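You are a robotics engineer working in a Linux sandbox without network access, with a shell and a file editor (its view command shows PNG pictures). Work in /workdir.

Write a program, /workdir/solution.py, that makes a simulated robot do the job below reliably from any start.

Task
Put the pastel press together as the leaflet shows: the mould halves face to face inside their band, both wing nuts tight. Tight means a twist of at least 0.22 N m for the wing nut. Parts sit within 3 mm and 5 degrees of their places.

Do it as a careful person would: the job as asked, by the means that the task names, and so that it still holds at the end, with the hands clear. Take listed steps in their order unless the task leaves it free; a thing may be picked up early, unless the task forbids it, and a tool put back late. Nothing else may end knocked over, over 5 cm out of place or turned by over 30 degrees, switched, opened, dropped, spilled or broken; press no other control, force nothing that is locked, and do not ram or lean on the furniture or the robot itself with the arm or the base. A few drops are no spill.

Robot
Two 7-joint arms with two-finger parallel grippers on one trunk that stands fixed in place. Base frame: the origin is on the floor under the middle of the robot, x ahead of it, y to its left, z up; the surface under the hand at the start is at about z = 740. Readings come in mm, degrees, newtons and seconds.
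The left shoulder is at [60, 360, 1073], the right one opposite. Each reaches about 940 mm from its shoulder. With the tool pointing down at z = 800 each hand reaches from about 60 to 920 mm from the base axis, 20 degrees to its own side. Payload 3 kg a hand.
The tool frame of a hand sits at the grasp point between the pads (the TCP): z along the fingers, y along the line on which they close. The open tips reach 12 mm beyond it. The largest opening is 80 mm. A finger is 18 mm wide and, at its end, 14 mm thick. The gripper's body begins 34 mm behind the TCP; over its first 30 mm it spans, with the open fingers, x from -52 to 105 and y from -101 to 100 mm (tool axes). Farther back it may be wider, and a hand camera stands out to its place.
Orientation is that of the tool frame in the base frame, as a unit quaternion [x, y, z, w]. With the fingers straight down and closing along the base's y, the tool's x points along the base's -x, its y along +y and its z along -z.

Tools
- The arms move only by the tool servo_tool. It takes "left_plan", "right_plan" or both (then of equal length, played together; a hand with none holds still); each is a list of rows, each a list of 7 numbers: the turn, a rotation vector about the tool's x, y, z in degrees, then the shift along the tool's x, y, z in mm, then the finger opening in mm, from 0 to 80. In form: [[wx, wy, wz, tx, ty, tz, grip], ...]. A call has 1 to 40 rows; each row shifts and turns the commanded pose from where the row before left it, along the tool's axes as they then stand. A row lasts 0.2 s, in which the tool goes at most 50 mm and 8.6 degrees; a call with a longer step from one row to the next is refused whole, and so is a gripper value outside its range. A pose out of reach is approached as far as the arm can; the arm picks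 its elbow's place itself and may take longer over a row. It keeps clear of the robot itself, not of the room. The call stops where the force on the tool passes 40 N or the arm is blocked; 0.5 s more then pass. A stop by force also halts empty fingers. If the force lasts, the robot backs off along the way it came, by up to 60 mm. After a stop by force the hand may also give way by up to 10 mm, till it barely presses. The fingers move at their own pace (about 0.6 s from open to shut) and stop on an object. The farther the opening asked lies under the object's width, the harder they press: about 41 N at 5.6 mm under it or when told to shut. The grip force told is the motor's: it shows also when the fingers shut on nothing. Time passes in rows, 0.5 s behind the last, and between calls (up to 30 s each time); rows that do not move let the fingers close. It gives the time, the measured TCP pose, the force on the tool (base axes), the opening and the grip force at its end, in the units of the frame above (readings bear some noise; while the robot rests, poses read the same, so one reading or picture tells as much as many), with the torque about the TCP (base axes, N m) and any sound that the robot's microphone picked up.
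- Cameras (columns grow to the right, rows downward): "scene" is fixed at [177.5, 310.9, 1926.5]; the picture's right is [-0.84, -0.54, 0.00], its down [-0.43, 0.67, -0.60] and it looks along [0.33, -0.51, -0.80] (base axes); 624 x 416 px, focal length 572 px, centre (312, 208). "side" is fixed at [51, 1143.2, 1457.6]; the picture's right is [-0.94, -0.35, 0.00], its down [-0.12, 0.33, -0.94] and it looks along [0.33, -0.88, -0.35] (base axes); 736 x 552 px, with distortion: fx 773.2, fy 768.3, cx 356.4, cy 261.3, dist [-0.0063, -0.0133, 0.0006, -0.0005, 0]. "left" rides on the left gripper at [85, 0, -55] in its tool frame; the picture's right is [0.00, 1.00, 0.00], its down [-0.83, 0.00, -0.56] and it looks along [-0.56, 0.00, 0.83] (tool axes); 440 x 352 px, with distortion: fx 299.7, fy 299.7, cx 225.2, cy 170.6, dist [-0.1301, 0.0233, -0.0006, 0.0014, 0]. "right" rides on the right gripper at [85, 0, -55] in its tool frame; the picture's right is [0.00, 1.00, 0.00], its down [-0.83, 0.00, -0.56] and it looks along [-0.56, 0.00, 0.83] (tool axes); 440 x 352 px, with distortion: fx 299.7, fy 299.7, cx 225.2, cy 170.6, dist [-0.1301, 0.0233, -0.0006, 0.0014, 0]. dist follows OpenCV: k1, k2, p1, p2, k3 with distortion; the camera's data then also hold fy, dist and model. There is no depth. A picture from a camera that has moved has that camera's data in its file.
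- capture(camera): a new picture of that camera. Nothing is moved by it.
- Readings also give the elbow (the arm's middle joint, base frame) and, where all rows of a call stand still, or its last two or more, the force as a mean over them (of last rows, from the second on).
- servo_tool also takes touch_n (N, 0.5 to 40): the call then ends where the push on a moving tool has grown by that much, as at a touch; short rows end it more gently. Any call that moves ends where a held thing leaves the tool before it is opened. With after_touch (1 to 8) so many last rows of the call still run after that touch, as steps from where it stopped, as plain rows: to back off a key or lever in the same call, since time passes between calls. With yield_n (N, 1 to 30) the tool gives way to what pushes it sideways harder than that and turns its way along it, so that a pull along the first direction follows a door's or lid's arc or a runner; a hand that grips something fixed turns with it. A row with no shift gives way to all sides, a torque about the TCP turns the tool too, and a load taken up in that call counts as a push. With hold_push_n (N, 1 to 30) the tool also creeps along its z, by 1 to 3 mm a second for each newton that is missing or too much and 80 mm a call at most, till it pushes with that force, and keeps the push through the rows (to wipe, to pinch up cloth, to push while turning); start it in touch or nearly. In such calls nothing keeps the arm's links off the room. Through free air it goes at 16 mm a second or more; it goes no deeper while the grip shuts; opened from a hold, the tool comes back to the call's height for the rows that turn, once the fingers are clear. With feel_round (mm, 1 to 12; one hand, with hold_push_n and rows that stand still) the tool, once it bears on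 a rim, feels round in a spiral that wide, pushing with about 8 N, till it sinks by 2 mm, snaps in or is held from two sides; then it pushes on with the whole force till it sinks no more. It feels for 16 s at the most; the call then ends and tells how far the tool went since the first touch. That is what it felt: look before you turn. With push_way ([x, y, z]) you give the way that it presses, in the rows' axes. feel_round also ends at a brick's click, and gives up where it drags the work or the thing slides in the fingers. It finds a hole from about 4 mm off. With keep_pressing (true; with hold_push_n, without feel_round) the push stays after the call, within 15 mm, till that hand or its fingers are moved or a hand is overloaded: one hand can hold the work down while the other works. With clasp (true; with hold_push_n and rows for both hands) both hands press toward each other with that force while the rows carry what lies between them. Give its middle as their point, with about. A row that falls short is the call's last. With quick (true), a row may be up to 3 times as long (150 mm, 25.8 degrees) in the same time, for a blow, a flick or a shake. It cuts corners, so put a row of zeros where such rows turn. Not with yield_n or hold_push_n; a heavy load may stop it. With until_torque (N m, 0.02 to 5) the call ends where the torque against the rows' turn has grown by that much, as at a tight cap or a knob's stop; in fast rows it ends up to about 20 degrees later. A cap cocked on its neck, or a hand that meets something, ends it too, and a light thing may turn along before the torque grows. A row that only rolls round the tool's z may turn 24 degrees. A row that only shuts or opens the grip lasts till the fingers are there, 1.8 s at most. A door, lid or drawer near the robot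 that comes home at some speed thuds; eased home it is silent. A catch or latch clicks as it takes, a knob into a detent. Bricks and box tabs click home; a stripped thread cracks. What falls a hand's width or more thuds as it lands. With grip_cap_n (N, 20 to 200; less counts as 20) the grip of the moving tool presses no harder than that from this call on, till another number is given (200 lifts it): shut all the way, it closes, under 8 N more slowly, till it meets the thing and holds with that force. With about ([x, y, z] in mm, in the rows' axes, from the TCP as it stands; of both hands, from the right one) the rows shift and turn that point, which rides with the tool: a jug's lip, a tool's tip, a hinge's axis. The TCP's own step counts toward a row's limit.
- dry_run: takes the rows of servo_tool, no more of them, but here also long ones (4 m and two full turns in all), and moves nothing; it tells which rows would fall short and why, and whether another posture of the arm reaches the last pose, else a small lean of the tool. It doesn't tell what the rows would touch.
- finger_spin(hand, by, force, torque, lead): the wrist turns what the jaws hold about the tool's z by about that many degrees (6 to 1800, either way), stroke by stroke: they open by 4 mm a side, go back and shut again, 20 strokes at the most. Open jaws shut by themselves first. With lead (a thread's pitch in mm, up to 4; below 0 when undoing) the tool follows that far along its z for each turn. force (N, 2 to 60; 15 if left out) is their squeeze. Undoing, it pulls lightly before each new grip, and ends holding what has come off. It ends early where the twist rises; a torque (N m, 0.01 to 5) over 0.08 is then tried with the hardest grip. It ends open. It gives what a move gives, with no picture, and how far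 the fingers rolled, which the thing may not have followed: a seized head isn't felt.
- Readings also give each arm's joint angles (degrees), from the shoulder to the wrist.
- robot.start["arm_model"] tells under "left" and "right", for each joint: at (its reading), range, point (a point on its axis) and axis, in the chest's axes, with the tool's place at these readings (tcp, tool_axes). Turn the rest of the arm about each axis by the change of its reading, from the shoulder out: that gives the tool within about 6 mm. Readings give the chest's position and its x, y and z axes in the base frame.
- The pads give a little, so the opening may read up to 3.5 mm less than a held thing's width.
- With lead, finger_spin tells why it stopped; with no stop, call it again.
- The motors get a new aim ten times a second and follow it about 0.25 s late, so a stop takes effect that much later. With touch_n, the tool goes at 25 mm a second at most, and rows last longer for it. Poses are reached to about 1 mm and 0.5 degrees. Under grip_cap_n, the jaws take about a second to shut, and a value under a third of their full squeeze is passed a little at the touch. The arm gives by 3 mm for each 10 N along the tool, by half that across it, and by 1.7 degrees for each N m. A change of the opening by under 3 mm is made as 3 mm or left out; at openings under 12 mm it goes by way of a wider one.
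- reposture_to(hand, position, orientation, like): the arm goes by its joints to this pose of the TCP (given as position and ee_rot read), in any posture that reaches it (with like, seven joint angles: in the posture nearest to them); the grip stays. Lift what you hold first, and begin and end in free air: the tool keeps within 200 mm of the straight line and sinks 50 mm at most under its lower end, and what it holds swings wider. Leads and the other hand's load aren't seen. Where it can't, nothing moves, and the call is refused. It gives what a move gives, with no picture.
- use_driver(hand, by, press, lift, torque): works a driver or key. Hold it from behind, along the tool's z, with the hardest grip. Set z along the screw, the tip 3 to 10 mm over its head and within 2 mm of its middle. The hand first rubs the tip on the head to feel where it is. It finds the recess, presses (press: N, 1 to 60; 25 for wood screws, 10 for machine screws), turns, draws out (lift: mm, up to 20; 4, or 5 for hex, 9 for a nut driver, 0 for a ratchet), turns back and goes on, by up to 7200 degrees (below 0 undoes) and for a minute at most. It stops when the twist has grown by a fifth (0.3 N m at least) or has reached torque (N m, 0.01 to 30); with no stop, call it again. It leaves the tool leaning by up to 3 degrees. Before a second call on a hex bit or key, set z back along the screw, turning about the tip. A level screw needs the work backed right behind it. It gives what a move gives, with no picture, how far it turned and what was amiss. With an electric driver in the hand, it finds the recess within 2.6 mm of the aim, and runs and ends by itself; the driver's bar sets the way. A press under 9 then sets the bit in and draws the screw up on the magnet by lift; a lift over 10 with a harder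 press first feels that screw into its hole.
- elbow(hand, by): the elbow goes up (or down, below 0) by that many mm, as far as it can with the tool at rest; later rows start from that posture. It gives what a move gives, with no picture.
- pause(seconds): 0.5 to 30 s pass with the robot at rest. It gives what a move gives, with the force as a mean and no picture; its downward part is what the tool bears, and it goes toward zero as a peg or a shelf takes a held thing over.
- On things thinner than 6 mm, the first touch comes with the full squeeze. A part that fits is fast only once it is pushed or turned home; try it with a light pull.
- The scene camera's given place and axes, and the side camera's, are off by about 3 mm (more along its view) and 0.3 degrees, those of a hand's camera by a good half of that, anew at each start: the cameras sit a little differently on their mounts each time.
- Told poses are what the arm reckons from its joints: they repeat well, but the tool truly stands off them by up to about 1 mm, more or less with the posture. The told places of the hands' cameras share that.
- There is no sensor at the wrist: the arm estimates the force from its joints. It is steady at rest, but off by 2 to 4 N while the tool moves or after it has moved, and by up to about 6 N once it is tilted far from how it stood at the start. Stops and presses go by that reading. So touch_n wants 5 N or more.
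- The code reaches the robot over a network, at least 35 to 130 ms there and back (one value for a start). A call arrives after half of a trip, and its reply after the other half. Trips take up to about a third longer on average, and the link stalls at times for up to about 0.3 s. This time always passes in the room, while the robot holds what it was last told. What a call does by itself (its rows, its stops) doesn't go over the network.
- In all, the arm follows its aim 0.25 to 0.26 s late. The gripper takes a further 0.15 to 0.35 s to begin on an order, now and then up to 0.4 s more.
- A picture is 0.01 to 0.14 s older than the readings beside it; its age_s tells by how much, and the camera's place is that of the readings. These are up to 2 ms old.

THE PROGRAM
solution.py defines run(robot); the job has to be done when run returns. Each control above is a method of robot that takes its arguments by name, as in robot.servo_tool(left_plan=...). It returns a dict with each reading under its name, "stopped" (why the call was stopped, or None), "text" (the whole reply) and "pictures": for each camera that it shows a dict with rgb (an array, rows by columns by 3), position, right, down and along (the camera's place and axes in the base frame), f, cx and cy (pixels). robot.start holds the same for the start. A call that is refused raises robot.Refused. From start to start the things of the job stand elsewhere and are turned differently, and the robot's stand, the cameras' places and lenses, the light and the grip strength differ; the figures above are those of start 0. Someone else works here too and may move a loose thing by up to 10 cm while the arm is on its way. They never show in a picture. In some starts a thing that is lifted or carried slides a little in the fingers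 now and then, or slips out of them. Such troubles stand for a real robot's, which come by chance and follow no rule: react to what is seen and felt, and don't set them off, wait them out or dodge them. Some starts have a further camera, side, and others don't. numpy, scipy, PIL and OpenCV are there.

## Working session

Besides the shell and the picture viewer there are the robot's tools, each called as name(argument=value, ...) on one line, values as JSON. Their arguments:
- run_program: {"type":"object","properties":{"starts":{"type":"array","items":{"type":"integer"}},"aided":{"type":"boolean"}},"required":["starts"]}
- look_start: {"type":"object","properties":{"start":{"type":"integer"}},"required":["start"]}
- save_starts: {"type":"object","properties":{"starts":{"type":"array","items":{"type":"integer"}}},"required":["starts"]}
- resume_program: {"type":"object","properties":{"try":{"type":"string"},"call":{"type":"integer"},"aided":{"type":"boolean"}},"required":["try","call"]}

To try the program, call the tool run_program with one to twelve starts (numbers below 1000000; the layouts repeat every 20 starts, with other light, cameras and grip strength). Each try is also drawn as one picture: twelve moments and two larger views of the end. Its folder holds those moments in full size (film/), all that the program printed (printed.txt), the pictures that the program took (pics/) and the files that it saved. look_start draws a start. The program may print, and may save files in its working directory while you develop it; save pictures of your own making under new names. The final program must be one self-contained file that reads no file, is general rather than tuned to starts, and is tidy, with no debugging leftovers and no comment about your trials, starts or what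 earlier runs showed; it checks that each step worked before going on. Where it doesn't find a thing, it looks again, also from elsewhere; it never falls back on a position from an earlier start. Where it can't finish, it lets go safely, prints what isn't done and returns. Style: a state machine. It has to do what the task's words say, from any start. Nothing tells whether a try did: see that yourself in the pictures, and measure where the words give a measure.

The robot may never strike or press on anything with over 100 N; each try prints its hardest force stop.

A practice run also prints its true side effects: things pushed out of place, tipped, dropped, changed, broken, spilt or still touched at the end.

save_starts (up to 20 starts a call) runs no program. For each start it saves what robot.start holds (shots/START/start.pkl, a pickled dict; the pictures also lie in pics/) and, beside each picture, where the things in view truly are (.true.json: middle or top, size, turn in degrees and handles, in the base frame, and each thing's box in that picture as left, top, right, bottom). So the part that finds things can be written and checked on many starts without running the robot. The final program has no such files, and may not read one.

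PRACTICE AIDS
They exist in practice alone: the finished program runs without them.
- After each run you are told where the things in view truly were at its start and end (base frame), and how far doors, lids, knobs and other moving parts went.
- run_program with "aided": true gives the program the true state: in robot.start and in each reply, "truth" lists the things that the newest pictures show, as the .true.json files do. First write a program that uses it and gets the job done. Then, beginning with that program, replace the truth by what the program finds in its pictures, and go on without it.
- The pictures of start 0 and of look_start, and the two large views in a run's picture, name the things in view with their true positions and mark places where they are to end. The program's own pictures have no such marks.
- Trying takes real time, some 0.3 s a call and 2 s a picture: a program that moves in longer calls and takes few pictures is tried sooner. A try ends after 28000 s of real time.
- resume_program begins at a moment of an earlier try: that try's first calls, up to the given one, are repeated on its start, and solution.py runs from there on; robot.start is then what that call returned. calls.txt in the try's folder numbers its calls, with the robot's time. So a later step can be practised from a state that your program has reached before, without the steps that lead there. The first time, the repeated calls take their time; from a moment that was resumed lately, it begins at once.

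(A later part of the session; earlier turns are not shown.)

```bash
cd /workdir; cat src/i_job.py
```

```text
# ---------------------------------------------------------------------------------- the job

# The second half can't go into the pocket while a finger is beside the first: it waits on the rim.
ON_RIM = pose([0, 19.5, 14])
IN_HAND, IN_PRESS = (0.5, 20, 0.5, 20, 0.5, 20), (2, 2, 20, 3000, 3000, 20)
PITCH, LEAD_IN, CLEAR_OF_BAR = 1.25, 6.5, 1.1
FORK, FORK_LAG, CLEAR_OF_WINGS = 28, 50, 56
TIGHT, MOST_SETBACKS, MOST_ROUNDS = 0.32, 14, 14


class Job:
    """The state machine: each state is a method that returns the next state."""

    def __init__(self, robot):
        self.robot, self.bench = robot, Bench()
        self.right, self.left = self.arms = [Arm(robot, side, self.bench) for side in ("right", "left")]
        self.steps = [(kind, seat) for kind in KIT for seat in kind.seats]
        self.part = self.take = self.stand_up = None
        self.surveys = self.setbacks = self.rounds = self.misses = self.proofs = 0

    def run(self):
        state = self.survey
        while state:
            try:
                state = state()
            except (Setback, self.robot.Refused) as trouble:
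                print(f"setback in {state.__name__}: {trouble}")
                self.setbacks += 1
                state = (None if state == self.finish else
                         self.finish if self.setbacks > MOST_SETBACKS else self.recover)
        for kind, _ in self.steps:
            print(f"not done: a {kind.name} is not in its place")
        print("not done: the wing nuts are not both proved tight" if self.proofs < 3 else "done")

    # Helpers

    @property
    def seat(self):
        """Where the present part is to be let go, in the bed's axes."""
        seat = next(seat for kind, seat in self.steps if kind is self.part.kind)
        return ON_RIM if seat is HALF.seats[1] else seat

    def hemmed_in(self, part):
        """Whether a part lies behind the bed, where the press will stand in the hand's way."""
        x, y, _ = apply(inv(self.bench.bed.pose), part.middle)
        return abs(x) < 110 and y > 50 and not self.bench.built(GUIDE)

    def use(self, arm):
        """Get the other arm out of the way."""
        for other in self.arms:
            if other is not arm and apart(other.tool, other.parked)[0] > 30:
                other.travel(other.parked)
        return arm

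    def is_at(self, part, seat, slack=(2.2, 2.2, 2.2)):
        """Whether a part stands at a pose on the bed. A round part may be turned any way, and a nut
        may be anywhere on its stud."""
        there = inv(self.bench.bed.pose) @ part.pose
        if part.kind is NUT:
            seat, slack = shifted(seat, 3 * Z), (3, 3, 7)
        for T in (there @ twin for twin in part.kind.twins):
            askew = angle(T[:3, 2], Z) / 2 if part.kind.slack else apart(T, seat)[1]
            if np.all(np.abs(T - seat)[:3, 3] < slack) and askew < 4:
                part.pose = self.bench.bed.pose @ T
                return True
        return False

    def sight_held(self, arm):
        """See how the part lies in the fingers now. Gives the view."""
        part, view = self.part, arm.look()
        axes = view.tool[:3, :3]
        turns = [turn(axes[:, 1], a) for a in np.arange(-9, 9.1, 1) * min(3, 100 / part.kind.shape.radius)]
        like, T = seek(part.kind.shape, part.pose, [view], self.bench.sights(part),
                       lattice((8, 0, 8), 0.8, axes), turns, stiff=IN_HAND, axes=axes)
        self.note("hand", like, T)
        if like < 0.18 or abs(arm.gap - self.take.grip.width) > 5:
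            raise Setback(f"the {part.kind.name} isn't in the fingers as it should be")
        part.pose, arm.held[part] = T, inv(view.tool) @ T
        return view

    def sight_press(self, view, *kinds):
        """Correct the bed's pose, and that of the parts of these kinds on it, from a near view."""
        bench = self.bench
        bench.place_bed(fit(BED.shape, bench.bed.pose, [view], bench.sights(bench.bed), IN_PRESS))
        for part in bench.built(*kinds):
            part.pose = fit(part.kind.shape, part.pose, [view], bench.sights(part), IN_PRESS)

    def put_down(self, arm, T):
        """Leave the held part at a pose on the ground."""
        part = self.part
        arm.travel(shifted(T @ inv(arm.held[part]), 15 * Z))
        self.sight_held(arm)
        arm.move(shifted(T @ inv(arm.held[part]), 8 * Z), 5)
        if arm.feel(-Z, (arm.tool - T @ inv(arm.held[part]))[2, 3] + 1) > 5:
            raise Setback("something is in the way where the part was to go")
        arm.held = {}
        arm.set_opening(self.take.opening)
        arm.back_off()

    def over_stud(self, nut, yaw):
        return pose(apply(self.bench.bed.pose, nut.seat[:3, 3] + 16 * Z), downward(yaw))

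    def play(self, nut):
        """How far a nut on its stud still stands above its seat."""
        return (inv(self.bench.bed.pose) @ nut.pose - nut.seat)[2, 3]

    def straddle(self, nut):
        """See how a nut stands on its stud, and bring the open fingers down on both sides of it."""
        arm = self.use(self.right)
        arm.opening = CLEAR_OF_WINGS
        view = arm.look_from(shifted(self.over_stud(nut, 30), APPROACH * Z))
        self.sight_press(view)
        turns = [turn(Z, a) for a in range(-90, 90, 6)]
        like, nut.pose = seek(NUT.shape, nut.pose, [view], self.bench.sights(nut),
                              lattice((0, 0, 6), 0.8), turns, stiff=(20, 20, 0, 3000, 3000, 0))
        self.note("straddle", like, nut.pose)
        T = self.over_stud(nut, 30)
        arm.move(shifted(T, 25 * Z))
        if like < 0.3 or arm.feel(-Z, (arm.tool - T)[2, 3], 10, 4) > 3:
            raise Setback("the wing nut isn't on its stud")

    def sweep(self, nut, yaw, step, **options):
        """Turn the right hand about a nut's stud, to a yaw; it never passes the wrist's blind side."""
        now = 20 + wrap(yaw_and_lean(self.right.aim[:3, :3])[0] - 20)
        yaws = np.linspace(now, yaw, int(abs(yaw - now) / step) + 2)[1:]
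        return self.right.servo([self.over_stud(nut, a) for a in yaws], **options)

    def wind(self, nut, most, gently):
        """One stroke of at most so many degrees, with the fingers as a fork on a nut's wings.
        Gives the twist that the nut withstood."""
        arm = self.right
        touch = 13 + wrap(heading(nut.pose[:3, 0]) - FORK_LAG - 13, 180)
        end = max(touch - most, -95)
        self.sweep(nut, touch + 18, 22.5)
        arm.set_opening(FORK)
        idle = arm.torque[2]
        for _ in range(10):
            ended = self.sweep(nut, end, 1 if gently else 17, until_torque=0.22 if gently else 0.3)
            arm.servo([arm.aim] * 2)
            gently = True
            if ended or arm.torque[2] - idle > TIGHT:
                break
        loaded = arm.torque[2]
        turned = max(0, touch - 20 - wrap(yaw_and_lean(arm.tool[:3, :3])[0] - 20))
        nut.pose = nut.pose @ pose(-PITCH * turned / 360 * Z, turn(Z, -turned))
        arm.set_opening(CLEAR_OF_WINGS)
        self.note("twist", loaded - arm.torque[2], nut.pose)
        return loaded - arm.torque[2]

    def note(self, *_):
        pass

    # States

    def survey(self):
        """Look over the whole table, each time from other places, and find what is still loose."""
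        bench, views = self.bench, []
        aside, yaw = [(0, 0), (-60, 25), (60, -25)][self.surveys % 3]
        self.surveys += 1
        for arm, lanes in ((self.left, (10, 170)), (self.right, (-150, -310, -470, -630))):
            self.use(arm).set_opening(80)
            places = [(570, y, 10) for y in lanes] + [(790, y, 25) for y in lanes[::-1]]
            goals = [arm.aimed_at(np.array([x, y + aside, TABLE + 10]), 320, yaw, slant) for x, y, slant in places]
            seen = [arm.look_from(T) for T in goals if arm.can_go(T)]
            arm.calibrate(seen)
            views += seen
        overhead = Overhead(views, (400, -820), (930, 280))
        if bench.bed is None:
            bench.bed = find_bed(overhead, views)
            if bench.bed is None:
                raise Setback("the bed is not to be seen")
            bench.parts.append(bench.bed)
            bench.parts.append(find_leaflet(bench, views))
        bench.parts = [part for part in bench.parts if part not in bench.loose()]
        for kind in KIT:
            wanted = sum(step[0] is kind for step in self.steps)
            for like, T in sightings(bench, overhead, views, kind, 5 * wanted + 3) if wanted else []:
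                if like > SEEN and len(bench.loose(kind)) < wanted and vacant(bench, kind, T):
                    bench.parts.append(Part(kind, T))
                    self.note("found " + kind.name, like, T)
        return self.survey if len(bench.loose()) < len(self.steps) and self.surveys == 1 else self.next_part

    def next_part(self):
        """Choose the handiest part for the leaflet's next step."""
        if not self.steps:
            return self.run_down
        if self.bench.bed is None or not self.bench.loose(self.steps[0][0]):
            if self.surveys >= 6:
                return self.finish
            return self.survey
        early = [part for part in self.bench.loose(PLUNGER, NUT) if self.hemmed_in(part) and self.rounds < 8]
        self.part = min(early or self.bench.loose(self.steps[0][0]), key=lambda part: (
            np.linalg.norm(part.middle - self.bench.bed.middle) + 500 * (part.tilt > 45)))
        return self.locate

    def locate(self):
        """Take two near views of the part."""
        part = self.part
        self.rounds += 1
        if self.rounds > MOST_ROUNDS:
            return self.finish
        _, poses, arm = max(((*viewpoints(arm, part), arm) for arm in self.arms),
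                            key=lambda option: option[0] + 0.2 * (option[2] is self.right))
        if not poses:
            return self.search
        self.use(arm).opening = 80
        views = [arm.look_from(T) for T in sorted(poses, key=lambda T: apart(T, arm.tool)[1])]
        like, T = recognise(self.bench, part, views, 70)
        self.note("locate", like, T)
        if like < SEEN:
            return self.search
        moved, part.pose = np.linalg.norm(apply(T, part.kind.shape.middle) - part.middle), T
        return self.locate if moved > 30 else self.choose

    def search(self):
        """Look for the part around the place where it was, or else all over the table."""
        part, views = self.part, []
        arm = self.use(self.left if part.middle[1] > -30 else self.right)
        arm.opening = 80
        for aside, slant in itertools.product((-70, 70), (12, 30)):
            T = arm.aimed_at(np.array([part.middle[0] + 3 * (slant - 21), part.middle[1] + aside, TABLE]), 320, 0, slant)
            if arm.can_go(T):
                views.append(arm.look_from(T))
        like, T = recognise(self.bench, part, views, 170)
        self.note("search", like, T)
        if like < SEEN:
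            self.bench.parts.remove(part)
            return self.survey if self.surveys < 6 else self.finish
        part.pose = T
        return self.locate

    def choose(self):
        """Build the part in if a grip allows it; else stand it up, move it or push it free first."""
        part, (kind, seat) = self.part, self.steps[0]
        if part.kind is not kind and not self.hemmed_in(part):
            self.rounds = 0
            return self.next_part
        if part.kind is kind and self.is_at(part, seat):
            return self.tick_off
        if self.seat is ON_RIM and self.is_at(part, ON_RIM, (2.2, 5, 2.2)):
            return self.join
        self.take = direct_take(self.right, part, self.seat) if part.kind is kind else None
        self.stand_up = None
        leaning = part.kind is NUT and min(abs(part.tilt - tilt) for tilt in (0, 90, 120)) > 10
        for stand_up in () if leaning else (True, False) if part.tilt > 45 else (True,):
            if not self.take:
                self.take, self.stand_up = staging_take(self.arms, part, self.seat, stand_up), stand_up
        if self.take and not (part.tilt > 45 and self.misses % 3 == 2):
            return self.pick
        return self.push

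    def push(self):
        """Push a part that can't be gripped into the open."""
        part, plan = self.part, shove(self.arms, self.part)
        self.misses = 0
        if plan is None:
            raise Setback(f"there is no way to get at the {part.kind.name}")
        arm, A, B = plan
        self.use(arm).set_opening(0)
        arm.travel(shifted(A, 25 * Z))
        if arm.feel(-Z, (arm.tool - A)[2, 3], 8, 3) < 3:
            start = arm.tool[:3, 3]
            arm.feel(unit((B - A)[:3, 3]), SHOVE, 9, 4)
            part.pose = shifted(part.pose, 0.9 * (arm.tool[:3, 3] - start) * [1, 1, 0])
        arm.move(shifted(arm.aim, APPROACH * Z), 10)
        return self.locate

    def pick(self):
        """Grip the part, lift it and see how it lies in the fingers."""
        part, take = self.part, self.take
        arm, shape = self.use(take.arm), part.kind.shape
        arm.set_opening(take.opening)
        view = arm.look_from(backed(take.tool, APPROACH))
        T = fit(shape, part.pose, [view], self.bench.sights(part), (1, 1, 50, 3000, 3000, 1))
        like = likeness(shape, T, [view], self.bench.sights(part))
        self.note("pick", like, T)
        if like < 0.35:
            return self.locate
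        tool, held = T @ inv(part.pose) @ take.tool, take.in_hand(part)
        part.pose = T
        self.misses += 1
        for distance in (33, 27):
            arm.move(backed(tool, distance))
        if arm.feel(tool[:3, 2], (tool - arm.tool)[:3, 3] @ tool[:3, 2], 9, 3.5) > 3:
            raise Setback(f"the fingers met something on their way to the {part.kind.name}")
        arm.set_opening(0)
        if abs(arm.gap - take.grip.width) > 4.5:
            raise Setback(f"the fingers missed the {part.kind.name}")
        arm.held[part] = inv(take.grip.tool) if self.stand_up is None else held
        if arm.feel(Z, 30, 15, 5) > 5:
            raise Setback(f"the {part.kind.name} didn't come up")
        self.sight_held(arm)
        self.misses = 0
        return self.build_in if self.stand_up is None else self.set_down

    def set_down(self):
        """Leave the part where it can be gripped better."""
        arm, part = self.take.arm, self.part
        T = good_landing(arm, self.right, part, self.seat, arm.held[part], self.take.opening,
                         free_spots(self.bench, part), self.stand_up)
        if T is None:
            raise Setback(f"there is no place to set the {part.kind.name} down as it is held")
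        self.put_down(arm, T)
        part.pose = stood(self.bench, part.kind, T) if self.stand_up else T
        return self.locate

    def build_in(self):
        """Lower the part into its place; where it catches, lift it and look again."""
        arm, part, bench, seat = self.right, self.part, self.bench, self.seat
        entry = 0 if seat is ON_RIM else part.kind.entry
        mates = [HALF] if part.kind is BAND else [GUIDE] if part.kind is PLUNGER else []
        home = part.kind.entry - LEAD_IN if part.kind is NUT else 0

        def goal(height):
            T = bench.bed.pose @ seat
            strays = [(mate.pose @ inv(mate.seat) @ seat - T)[:3, 3] * [1, 1, 0] for mate in bench.built(*mates)]
            return shifted(T, height * Z + sum(strays) / max(1, len(strays))) @ inv(arm.held[part])
        arm.travel(goal(entry + 11))
        for _ in range(4):
            self.sight_press(self.sight_held(arm), *mates)
            way_in = hand(goal(home), self.take.grip.width + RELEASE)
            if clearance(way_in, bench.obstacles(part)) < -1 or angle(goal(0)[:3, 2], -Z) > 18:
                raise Setback(f"the {part.kind.name} has slid too far in the fingers")
            for height in (6, 2.5):
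                arm.move(goal(entry + height))
            if arm.slide_in(goal(home)[2, 3]):
                break
            arm.feel(Z, (goal(entry + 11) - arm.tool)[2, 3], 20, 4)
        else:
            raise Setback(f"the {part.kind.name} doesn't go in")
        if part.kind is NUT:
            return self.start_thread
        arm.held = {}
        arm.set_opening(self.take.grip.width + RELEASE)
        arm.move(shifted(arm.aim, APPROACH * Z), 10)
        return self.check_seat

    def check_seat(self):
        """See that the part has stayed where it was let go."""
        part, view = self.part, self.right.look()
        self.sight_press(view)
        like, T = seek(part.kind.shape, part.pose, [view], self.bench.sights(part),
                       lattice((3, 3, 6), 1), [np.eye(3)], stiff=(0.5, 0.5, 2, 20, 20, 0.5))
        self.note("seat", like, T)
        if like < 0.4:
            return self.locate
        part.pose = T
        if self.is_at(part, self.steps[0][1]):
            return self.tick_off
        return self.join if self.seat is ON_RIM and self.is_at(part, ON_RIM, (2.2, 5, 2.2)) else self.locate

    def join(self):
        """Squeeze the second half off the rim against the first, so that it drops into the pocket."""
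        arm, bed = self.use(self.right), self.bench.bed

        def astride(gap, height=52):
            return bed.pose @ pose([15.5, (gap - 36) / 2, height], downward(180))
        arm.set_opening(72)
        arm.travel(astride(54, 95))
        if arm.feel(-Z, (arm.tool - astride(54))[2, 3], 9, 4) > 3:
            raise Setback("the fingers didn't get down beside the halves")
        for opening in (58, 52, 46, 40, 36):
            arm.opening = opening
            arm.servo([astride(opening)] * 3)
        for opening in (0, 42, 0):
            arm.set_opening(opening)
        joined = abs(arm.gap - 36) < 2.5
        arm.set_opening(50)
        arm.move(shifted(arm.aim, APPROACH * Z), 10)
        for half, seat in zip(self.bench.built(HALF) + [self.part], HALF.seats):
            half.pose = bed.pose @ seat
        return self.check_seat if joined else self.locate

    def start_thread(self):
        """Turn the nut onto the thread by its wing tips, half a turn and again half a turn."""
        arm, nut = self.right, self.part
        stud = pose(apply(self.bench.bed.pose, self.seat[:3, 3]))
        for stroke in range(2):
            grip = arm.aim
            arm.servo([stud @ pose(-PITCH * a / 360 * Z, turn(Z, -a)) @ inv(stud) @ grip
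                       for a in range(9, 181, 9)], until_torque=0.3)
            held, arm.held = arm.held[nut], {}
            arm.set_opening(CLEAR_OF_WINGS)
            if stroke == 0:
                arm.servo([stud @ pose(-PITCH / 2 * Z, turn(Z, -a)) @ inv(stud) @ grip for a in range(171, -1, -9)])
                arm.set_opening(0)
                arm.held[nut] = held
        arm.move(shifted(arm.aim, APPROACH * Z), 10)
        return self.check_seat

    def tick_off(self):
        kind, self.part.seat = self.steps.pop(0)
        self.rounds = self.misses = 0
        print(f"{kind.name} is in")
        return self.next_part

    def run_down(self):
        """Wind both nuts down till they are just clear of the bar. One alone would tip the bar."""
        for nut in self.bench.built(NUT):
            self.straddle(nut)
            for _ in range(16):
                if self.play(nut) < CLEAR_OF_BAR + 0.1:
                    break
                if self.wind(nut, (self.play(nut) - CLEAR_OF_BAR) * 360 / PITCH, False) > TIGHT:
                    break
            self.right.move(shifted(self.right.aim, APPROACH * Z), 10)
        return self.tighten

    def tighten(self):
        """Give the nuts half a turn each, in turn, till they have withstood the twist three times running."""
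        nuts = self.bench.built(NUT)
        self.rounds += 1
        nut = nuts[self.rounds % len(nuts)]
        self.straddle(nut)
        goal = self.play(nut) - PITCH / 2
        firm = self.wind(nut, 180, True) > TIGHT
        if not firm and self.play(nut) > goal + 0.1:
            firm = self.wind(nut, (self.play(nut) - goal) * 360 / PITCH, True) > TIGHT
        self.right.move(shifted(self.right.aim, APPROACH * Z), 10)
        self.proofs = self.proofs + 1 if firm else 0
        return self.finish if self.proofs == 3 or self.rounds > 24 else self.tighten

    def free_hands(self):
        """Set down what a hand still holds, and draw the hands back."""
        for arm in self.arms:
            if arm.held and arm.gap > 8:
                part = self.part
                arm.feel(Z, 25 + part.kind.entry, 20, 4)
                places = landings(arm, part, arm.held[part], self.take.opening, free_spots(self.bench, part), False)
                self.put_down(arm, next(places, self.take.frame))
            elif apart(arm.tool, arm.parked)[0] > 30:
                for part in arm.held:
                    part.pose = self.bench.resting(part.kind.shape, part.pose[:3, :3], part.middle)
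                arm.held = {}
                if arm.opening == 0 and arm.gap > 3 or arm.opening == FORK:
                    arm.set_opening(min(80, arm.gap + (28 if arm.opening else 8)))
                arm.back_off()

    def recover(self):
        self.free_hands()
        return self.next_part

    def finish(self):
        if self.proofs < 3:
            self.free_hands()
        self.use(None)


def run(robot):
    Job(robot).run()
```

```bash
cd /workdir; cat src/h_plan.py src/e_bench.py
```

```text
# ---------------------------------------------------------------------------------- planning

RELEASE, SHOVE = 5, 50
SPOTS = [(x, y, 0) for x in range(-340, 341, 34) for y in (-285, -185, -160, -135, -110, -85, -40)]


class Take(NamedTuple):
    """A way to take a part: the arm, the grip, the part's pose in which the grip applies, the opening."""
    arm: Arm
    grip: Grip
    frame: np.ndarray
    opening: float
    cost: float

    @property
    def tool(self):
        return self.frame @ self.grip.tool

    def in_hand(self, part):
        """The part's pose in the tool's axes once it is gripped. The pads square all but a nut."""
        axes, held = self.grip.tool[:3, :3], inv(self.tool) @ part.pose
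        across = max([*axes, *-axes], key=itemgetter(1))
        return held if part.kind is NUT else pose(6 * Z, swing(across, Y)) @ pose(-6 * Z) @ held


def grip_frames(part):
    """The poses in which to try a part's grips. A round part on its side is rolled till its x is level."""
    T = part.pose
    if part.kind.slack and part.tilt > 45:
        across = unit(np.cross(Z, T[:3, 2]))
        return [pose(T[:3, 3], np.stack([across, np.cross(T[:3, 2], across), T[:3, 2]], 1))]
    return [T @ twin for twin in part.kind.twins]


def tool_cost(T):
    """How awkward a tool pose is: leaning, and turned far from the robot."""
    yaw, lean = yaw_and_lean(T[:3, :3])
    return 0.3 * np.linalg.norm(lean) + abs(yaw) / 60


def grazing(bench, frame, grips):
    """Grips on a lying nut, drawn back till the fingertips graze the ground, as its low wing needs."""
    for g in grips:
        T = frame @ g.tool
        if T[2, 2] < -0.85:
            back = (apply(T, jaws(0).cloud)[:, 2].min() - bench.level(T[:3, 3]) + 0.8) / T[2, 2]
            if 0 < back < 7.2:
                yield g._replace(tool=backed(g.tool, back))


def takes(arm, part, grips):
    """The ways in which an arm can take a part where it lies; the roomy and easy ones come first."""
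    obstacles, graze, frames = arm.bench.obstacles(), 2 if part.tilt < 45 else 3.5, grip_frames(part)
    if part.kind is NUT and part.tilt > 45:
        grips, graze = list(grazing(arm.bench, frames[0], grips)), 4.5
    options = [(g.cost + tool_cost(frame @ g.tool) * (part.tilt < 45), g, frame)
               for frame in frames for g in grips if (frame @ g.tool)[2, 2] < -0.6]
    cramped = []
    for cost, g, frame in sorted(options, key=first):
        T = frame @ g.tool
        if arm.kin.posture(T) is None or arm.kin.posture(shifted(T, APPROACH * Z)) is None:
            continue
        for extra in (14, 8):
            way_in = [b for by in (0, 15, APPROACH) for b in hand(shifted(backed(T, by), graze * Z), g.width + extra)]
            if clearance(way_in, obstacles) > 1.7:
                take = Take(arm, g, frame, g.width + extra, cost + 3 * (arm.side == "left"))
                if extra > 8 and clearance(hand(shifted(T, 8 * Z), take.opening), arm.bench.obstacles(part)) > 6:
                    yield take
                else:
                    cramped.append(take._replace(cost=take.cost + 15))
                break
    yield from cramped


def direct_take(arm, part, seat):
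    """A way to take a part with which it can be built in at once, or None."""
    def fits_press(g):
        T = arm.bench.bed.pose @ seat @ g.tool
        way_in = [b for by in (0, 15, 30) for b in hand(shifted(T, by * Z), g.width + RELEASE)]
        return (all(arm.kin.posture(shifted(T, by * Z)) is not None for by in (0, part.kind.entry + 20))
                and clearance(way_in, arm.bench.obstacles(part)) > 0.5)
    if part.tilt > 30:
        return None
    return next(takes(arm, part, [g for g in part.kind.grips if fits_press(g)]), None)


def free_spots(bench, part):
    """Places on flat ground with room for a part; the roomy ones near the robot's middle come first."""
    reach = part.kind.shape.radius + 8
    post = blocks((arc(0, 0, reach, pieces=8)[:-1], 2, 40), pitch=12.0)
    spots = []
    for spot in apply(bench.bed.pose, SPOTS):
        T = pose([*spot[:2], bench.level(spot)])
        others = [body for body in bench.obstacles(part) if body[0] is not GROUND]
        room = clearance([(post, T)], others)
        if room > 4 and bench.flat(apply(T, post.cloud)):
            spots.append((np.linalg.norm(spot[:2] - (590, -250)) - 15 * room, spot))
    return [spot for _, spot in sorted(spots, key=first)]


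def postures_to_leave(part, held, stand_up):
    """The tool's axes for setting down a held part, with yaw to be added: upright, or as it lay."""
    tool = part.pose[:3, :3] @ held[:3, :3].T
    if not stand_up and part.kind is NUT:
        return [swing(part.pose[:3, 2], part.pose[:3, 2] * [1, 1, 0]) @ tool]
    if not stand_up:
        return [squared(part.kind, part.pose)[:3, :3] @ held[:3, :3].T]
    up = max(((part.pose @ twin)[:3, 2] for twin in part.kind.twins), key=itemgetter(2))
    upright = swing(up, Z) @ tool
    lean = rotvec(swing(upright[:, 2], -Z))
    slack = min(part.kind.slack, np.linalg.norm(lean))
    return [turn(unit(lean), share * slack) @ upright for share in ((0.8, 1) if slack else (0,))]


def landings(arm, part, held, opening, spots, stand_up):
    """The poses in which an arm can leave a held part; held is its pose in the tool's axes."""
    bench, shape = arm.bench, part.kind.shape
    obstacles, graze = bench.obstacles(part), 0 if stand_up and part.tilt > 45 else 4.5
    for axes in postures_to_leave(part, held, stand_up):
        trial = bench.resting(shape, axes @ held[:3, :3], apply(bench.bed.pose, Z)) @ inv(held)
        if axes[2, 2] > -0.5 or clearance(hand(shifted(trial, graze * Z), opening), [(GROUND, bench.bed.pose)]) < 1:
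            continue
        turned = sorted((turn(Z, a) @ axes for a in range(0, 360, 30)), key=lambda R: tool_cost(pose(R=R)))
        for spot, R in itertools.product(spots, turned):
            T = bench.resting(shape, R @ held[:3, :3], spot)
            tool = T @ inv(held)
            if (all(arm.kin.posture(shifted(tool, by * Z)) is not None for by in (0, 90))
                    and clearance(hand(shifted(tool, 8 * Z), opening + 10), obstacles) > 6):
                yield T
        return


def good_landing(arm, builder, part, seat, held, opening, spots, stand_up):
    """A landing from which the builder can go on with the part, or None."""
    bench = arm.bench
    known = list(bench.parts)
    for T in itertools.islice(landings(arm, part, held, opening, spots, stand_up), 40):
        landed = Part(part.kind, stood(bench, part.kind, T) if stand_up else T)
        bench.parts = [landed if p is part else p for p in known]
        usable = direct_take(builder, landed, seat) if stand_up else lift_take(builder, landed, spots)
        bench.parts = known
        if usable:
            return T
    return None


def stood(bench, kind, T):
    """The pose to which a part rocks when it is left nearly upright."""
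    up = max(((T @ twin)[:3, 2] for twin in kind.twins), key=itemgetter(2))
    return bench.resting(kind.shape, swing(up, Z) @ T[:3, :3], apply(T, kind.shape.middle))


def lift_take(arm, part, spots):
    """A way to take a lying part with which it can be stood up, or None."""
    for take in takes(arm, part, part.kind.spare_grips):
        if next(landings(arm, part, take.in_hand(part), take.opening, spots[:3], True), None) is not None:
            return take
    return None


def staging_take(arms, part, seat, stand_up):
    """A way to take a part with which it can be moved to a better place, or None."""
    spots, found = free_spots(arms[0].bench, part), []
    for arm in arms:
        for take in itertools.islice(takes(arm, part, part.kind.spare_grips + part.kind.grips), 24):
            if good_landing(arm, arms[0], part, seat, take.in_hand(part), take.opening, spots, stand_up) is not None:
                found.append(take)
                break
    return min(found, key=lambda take: take.cost, default=None)


def shove_ways(bench, part):
    """The level directions in which a part can be pushed into the open, each with its merit."""
    shape, level = part.kind.shape, bench.level(part.middle)
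    others = [body for body in bench.obstacles(part) if body[0] is not GROUND]
    post = blocks((arc(0, 0, shape.radius + 25, pieces=8)[:-1], 0, 20), pitch=12.0)
    for bearing in range(0, 360, 15):
        way = turn(Z, bearing) @ X
        end = part.middle + SHOVE * way
        passing = clearance([(shape, shifted(part.pose, s * way)) for s in (15, 30, SHOVE)], others)
        if passing > 2 and bench.level(end) <= level:
            flat = np.mean([bench.level(p) == bench.level(end) for p in end + at(arc(0, 0, 35), 0)])
            yield clearance([(post, pose(end))], others) + 100 * flat - end[0] / 30 - 2 * max(0, end[0] - 780), way


def shove_start(bench, part, way, aside, R):
    """Where shut fingers, turned by R, stand before they push a part; None if they would miss it."""
    cloud, tips, across = apply(part.pose, part.kind.shape.cloud), jaws(0).cloud @ R.T, np.cross(Z, way)
    bottom = tips[:, 2].min()
    low = tips[tips[:, 2] < bottom + 5]
    line = part.middle + aside * across
    floor = max(bench.level(line + s * way + side * across) for s in (-45, 0, SHOVE) for side in (-12, 12)) + 2
    met = cloud[(np.abs((cloud - line) @ across) < np.ptp(low @ across) / 2) & (cloud[:, 2] > floor + 1)]
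    if len(met) < 3:
        return None
    behind = ((met - line) @ way).min() - (low @ way).max() - 7
    return pose(line * [1, 1, 0] + behind * way - (low.mean(0) @ across) * across + (floor - bottom) * Z, R)


def shove(arms, part):
    """A straight push with shut fingers that takes a low part into the open: arm, start, end; or None."""
    bench = arms[0].bench
    if np.ptp(apply(part.pose, part.kind.shape.cloud)[:, 2]) > 35:
        return None
    leans = [(a, b, 0) for a in both_ways(0, 15, 30) for b in both_ways(0, 20)]
    options = [(abs(aside) + np.linalg.norm(lean) / 3 + spin % 180 / 18 - merit, way, aside,
                turn(Z, heading(way)) @ downward(spin, lean))
               for merit, way in sorted(shove_ways(bench, part), key=first)[-8:]
               for aside, lean, spin in itertools.product(both_ways(0, 9, 18), leans, range(0, 360, 90))]
    for _, way, aside, R in sorted(options, key=first):
        A = shove_start(bench, part, way, aside, R)
        if A is None or clearance(hand(A, 0) + hand(shifted(A, 25 * Z), 0), bench.obstacles()) < 1.5:
            continue
        B = shifted(A, SHOVE * way)
        if clearance([b for T in between(A, B, step=17) for b in hand(T, 0)], bench.obstacles(part)) > 1.5:
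            for arm in arms:
                if all(arm.kin.posture(T) is not None for T in (A, B, shifted(A, APPROACH * Z))):
                    return arm, A, B
    return None


def viewpoints(arm, part):
    """Two tool poses from which the camera sees a part well, from directions well apart."""
    obstacles, others, shape = arm.bench.obstacles(), arm.bench.sights(part), part.kind.shape
    options = []
    for yaw, slant in itertools.product(range(-120, 121, 30), (22, 36, 50)):
        for extra in (0, 60, 120):
            T = arm.aimed_at(part.middle, 120 + shape.radius + extra, yaw, slant)
            if arm.kin.posture(T) is not None and clearance(hand(T, 80), obstacles) > 12:
                eye = apply(T, arm.mount[:3, 3])
                points = apply(part.pose, shape.outline(apply(inv(part.pose), eye))[0])
                hidden = np.any([other.hides(apply(inv(P), points), apply(inv(P), eye)) for other, P in others], 0)
                options.append((1 - hidden.mean() - abs(yaw) / 2000 - (extra + slant) / 400, unit(eye - part.middle), T))
                break
    pairs = [(a[0] + b[0] + min(angle(a[1], b[1]), 35) / 50, [a[2], b[2]]) for a, b in itertools.combinations(options, 2)]
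    return max(pairs, key=first, default=(0, []))


# ---------------------------------------------------------------------------------- the bench

class Part:
    """A thing on the bench; seat is its pose on the bed once it has been built in."""

    def __init__(self, kind, T):
        self.kind, self.pose, self.seat = kind, T, None

    @property
    def middle(self):
        return apply(self.pose, self.kind.shape.middle)

    @property
    def tilt(self):
        return min(angle((self.pose @ twin)[:3, 2], Z) for twin in self.kind.twins)

    @property
    def body(self):
        return self.kind.shape, self.pose


def clearance(bodies, obstacles):
    """The least distance between posed shapes of one list and those of another, up to 20 mm."""
    least = 20.0
    for body, T in bodies:
        middle, back = apply(T, body.middle), inv(T)
        for shape, place in obstacles:
            there = back @ place
            if shape.distance(apply(inv(place), middle)[None])[0] > body.radius + least and shape.cuts is None:
                continue
            if len(shape.cloud):
                if np.linalg.norm(apply(place, shape.middle) - middle) > body.radius + shape.radius + least:
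                    continue
                least = min(least, body.distance(apply(there, shape.cloud)).min())
            least = min(least, shape.distance(apply(inv(there), body.cloud)).min())
    return least


class Bench:
    """What is known of the things on the table."""

    def __init__(self):
        self.bed, self.parts = None, []

    def loose(self, *kinds):
        """The parts of these kinds, or of any, that are not built in yet."""
        return [part for part in self.parts if part.seat is None and part.kind in (kinds or KIT)]

    def built(self, *kinds):
        return [part for part in self.parts if part.seat is not None and part.kind in kinds]

    def sights(self, *skip):
        return [part.body for part in self.parts if part not in skip]

    def obstacles(self, *skip):
        fixed = [] if self.bed is None else [(s, self.bed.pose) for s in (GROUND, CLOTH, *FITTINGS)]
        return fixed + self.sights(*skip)

    def level(self, point):
        """The height of the board, or of the table beside it."""
        x, y, _ = apply(inv(self.bed.pose), point)
        on_board = GROUND.distance(np.array([[x, y, -1]]))[0] < 0
        return self.bed.pose[2, 3] - BOARD_THICKNESS * (not on_board)

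    def flat(self, points):
        """Whether the points are all over the board, or all beside it."""
        beside = GROUND.distance(apply(inv(self.bed.pose), points) * [1, 1, 0] - Z) > 0
        return beside.all() or not beside.any()

    def place_bed(self, T):
        for part in self.parts:
            if part.seat is not None:
                part.pose = T @ inv(self.bed.pose) @ part.pose
        self.bed.pose = T

    def resting(self, shape, R, point):
        """The pose of a shape that lies turned by R with its middle over a point."""
        place = np.asarray(point) - R @ shape.middle
        place[2] = self.level(point) - (shape.cloud @ R[2]).min()
        return pose(place, R)
```

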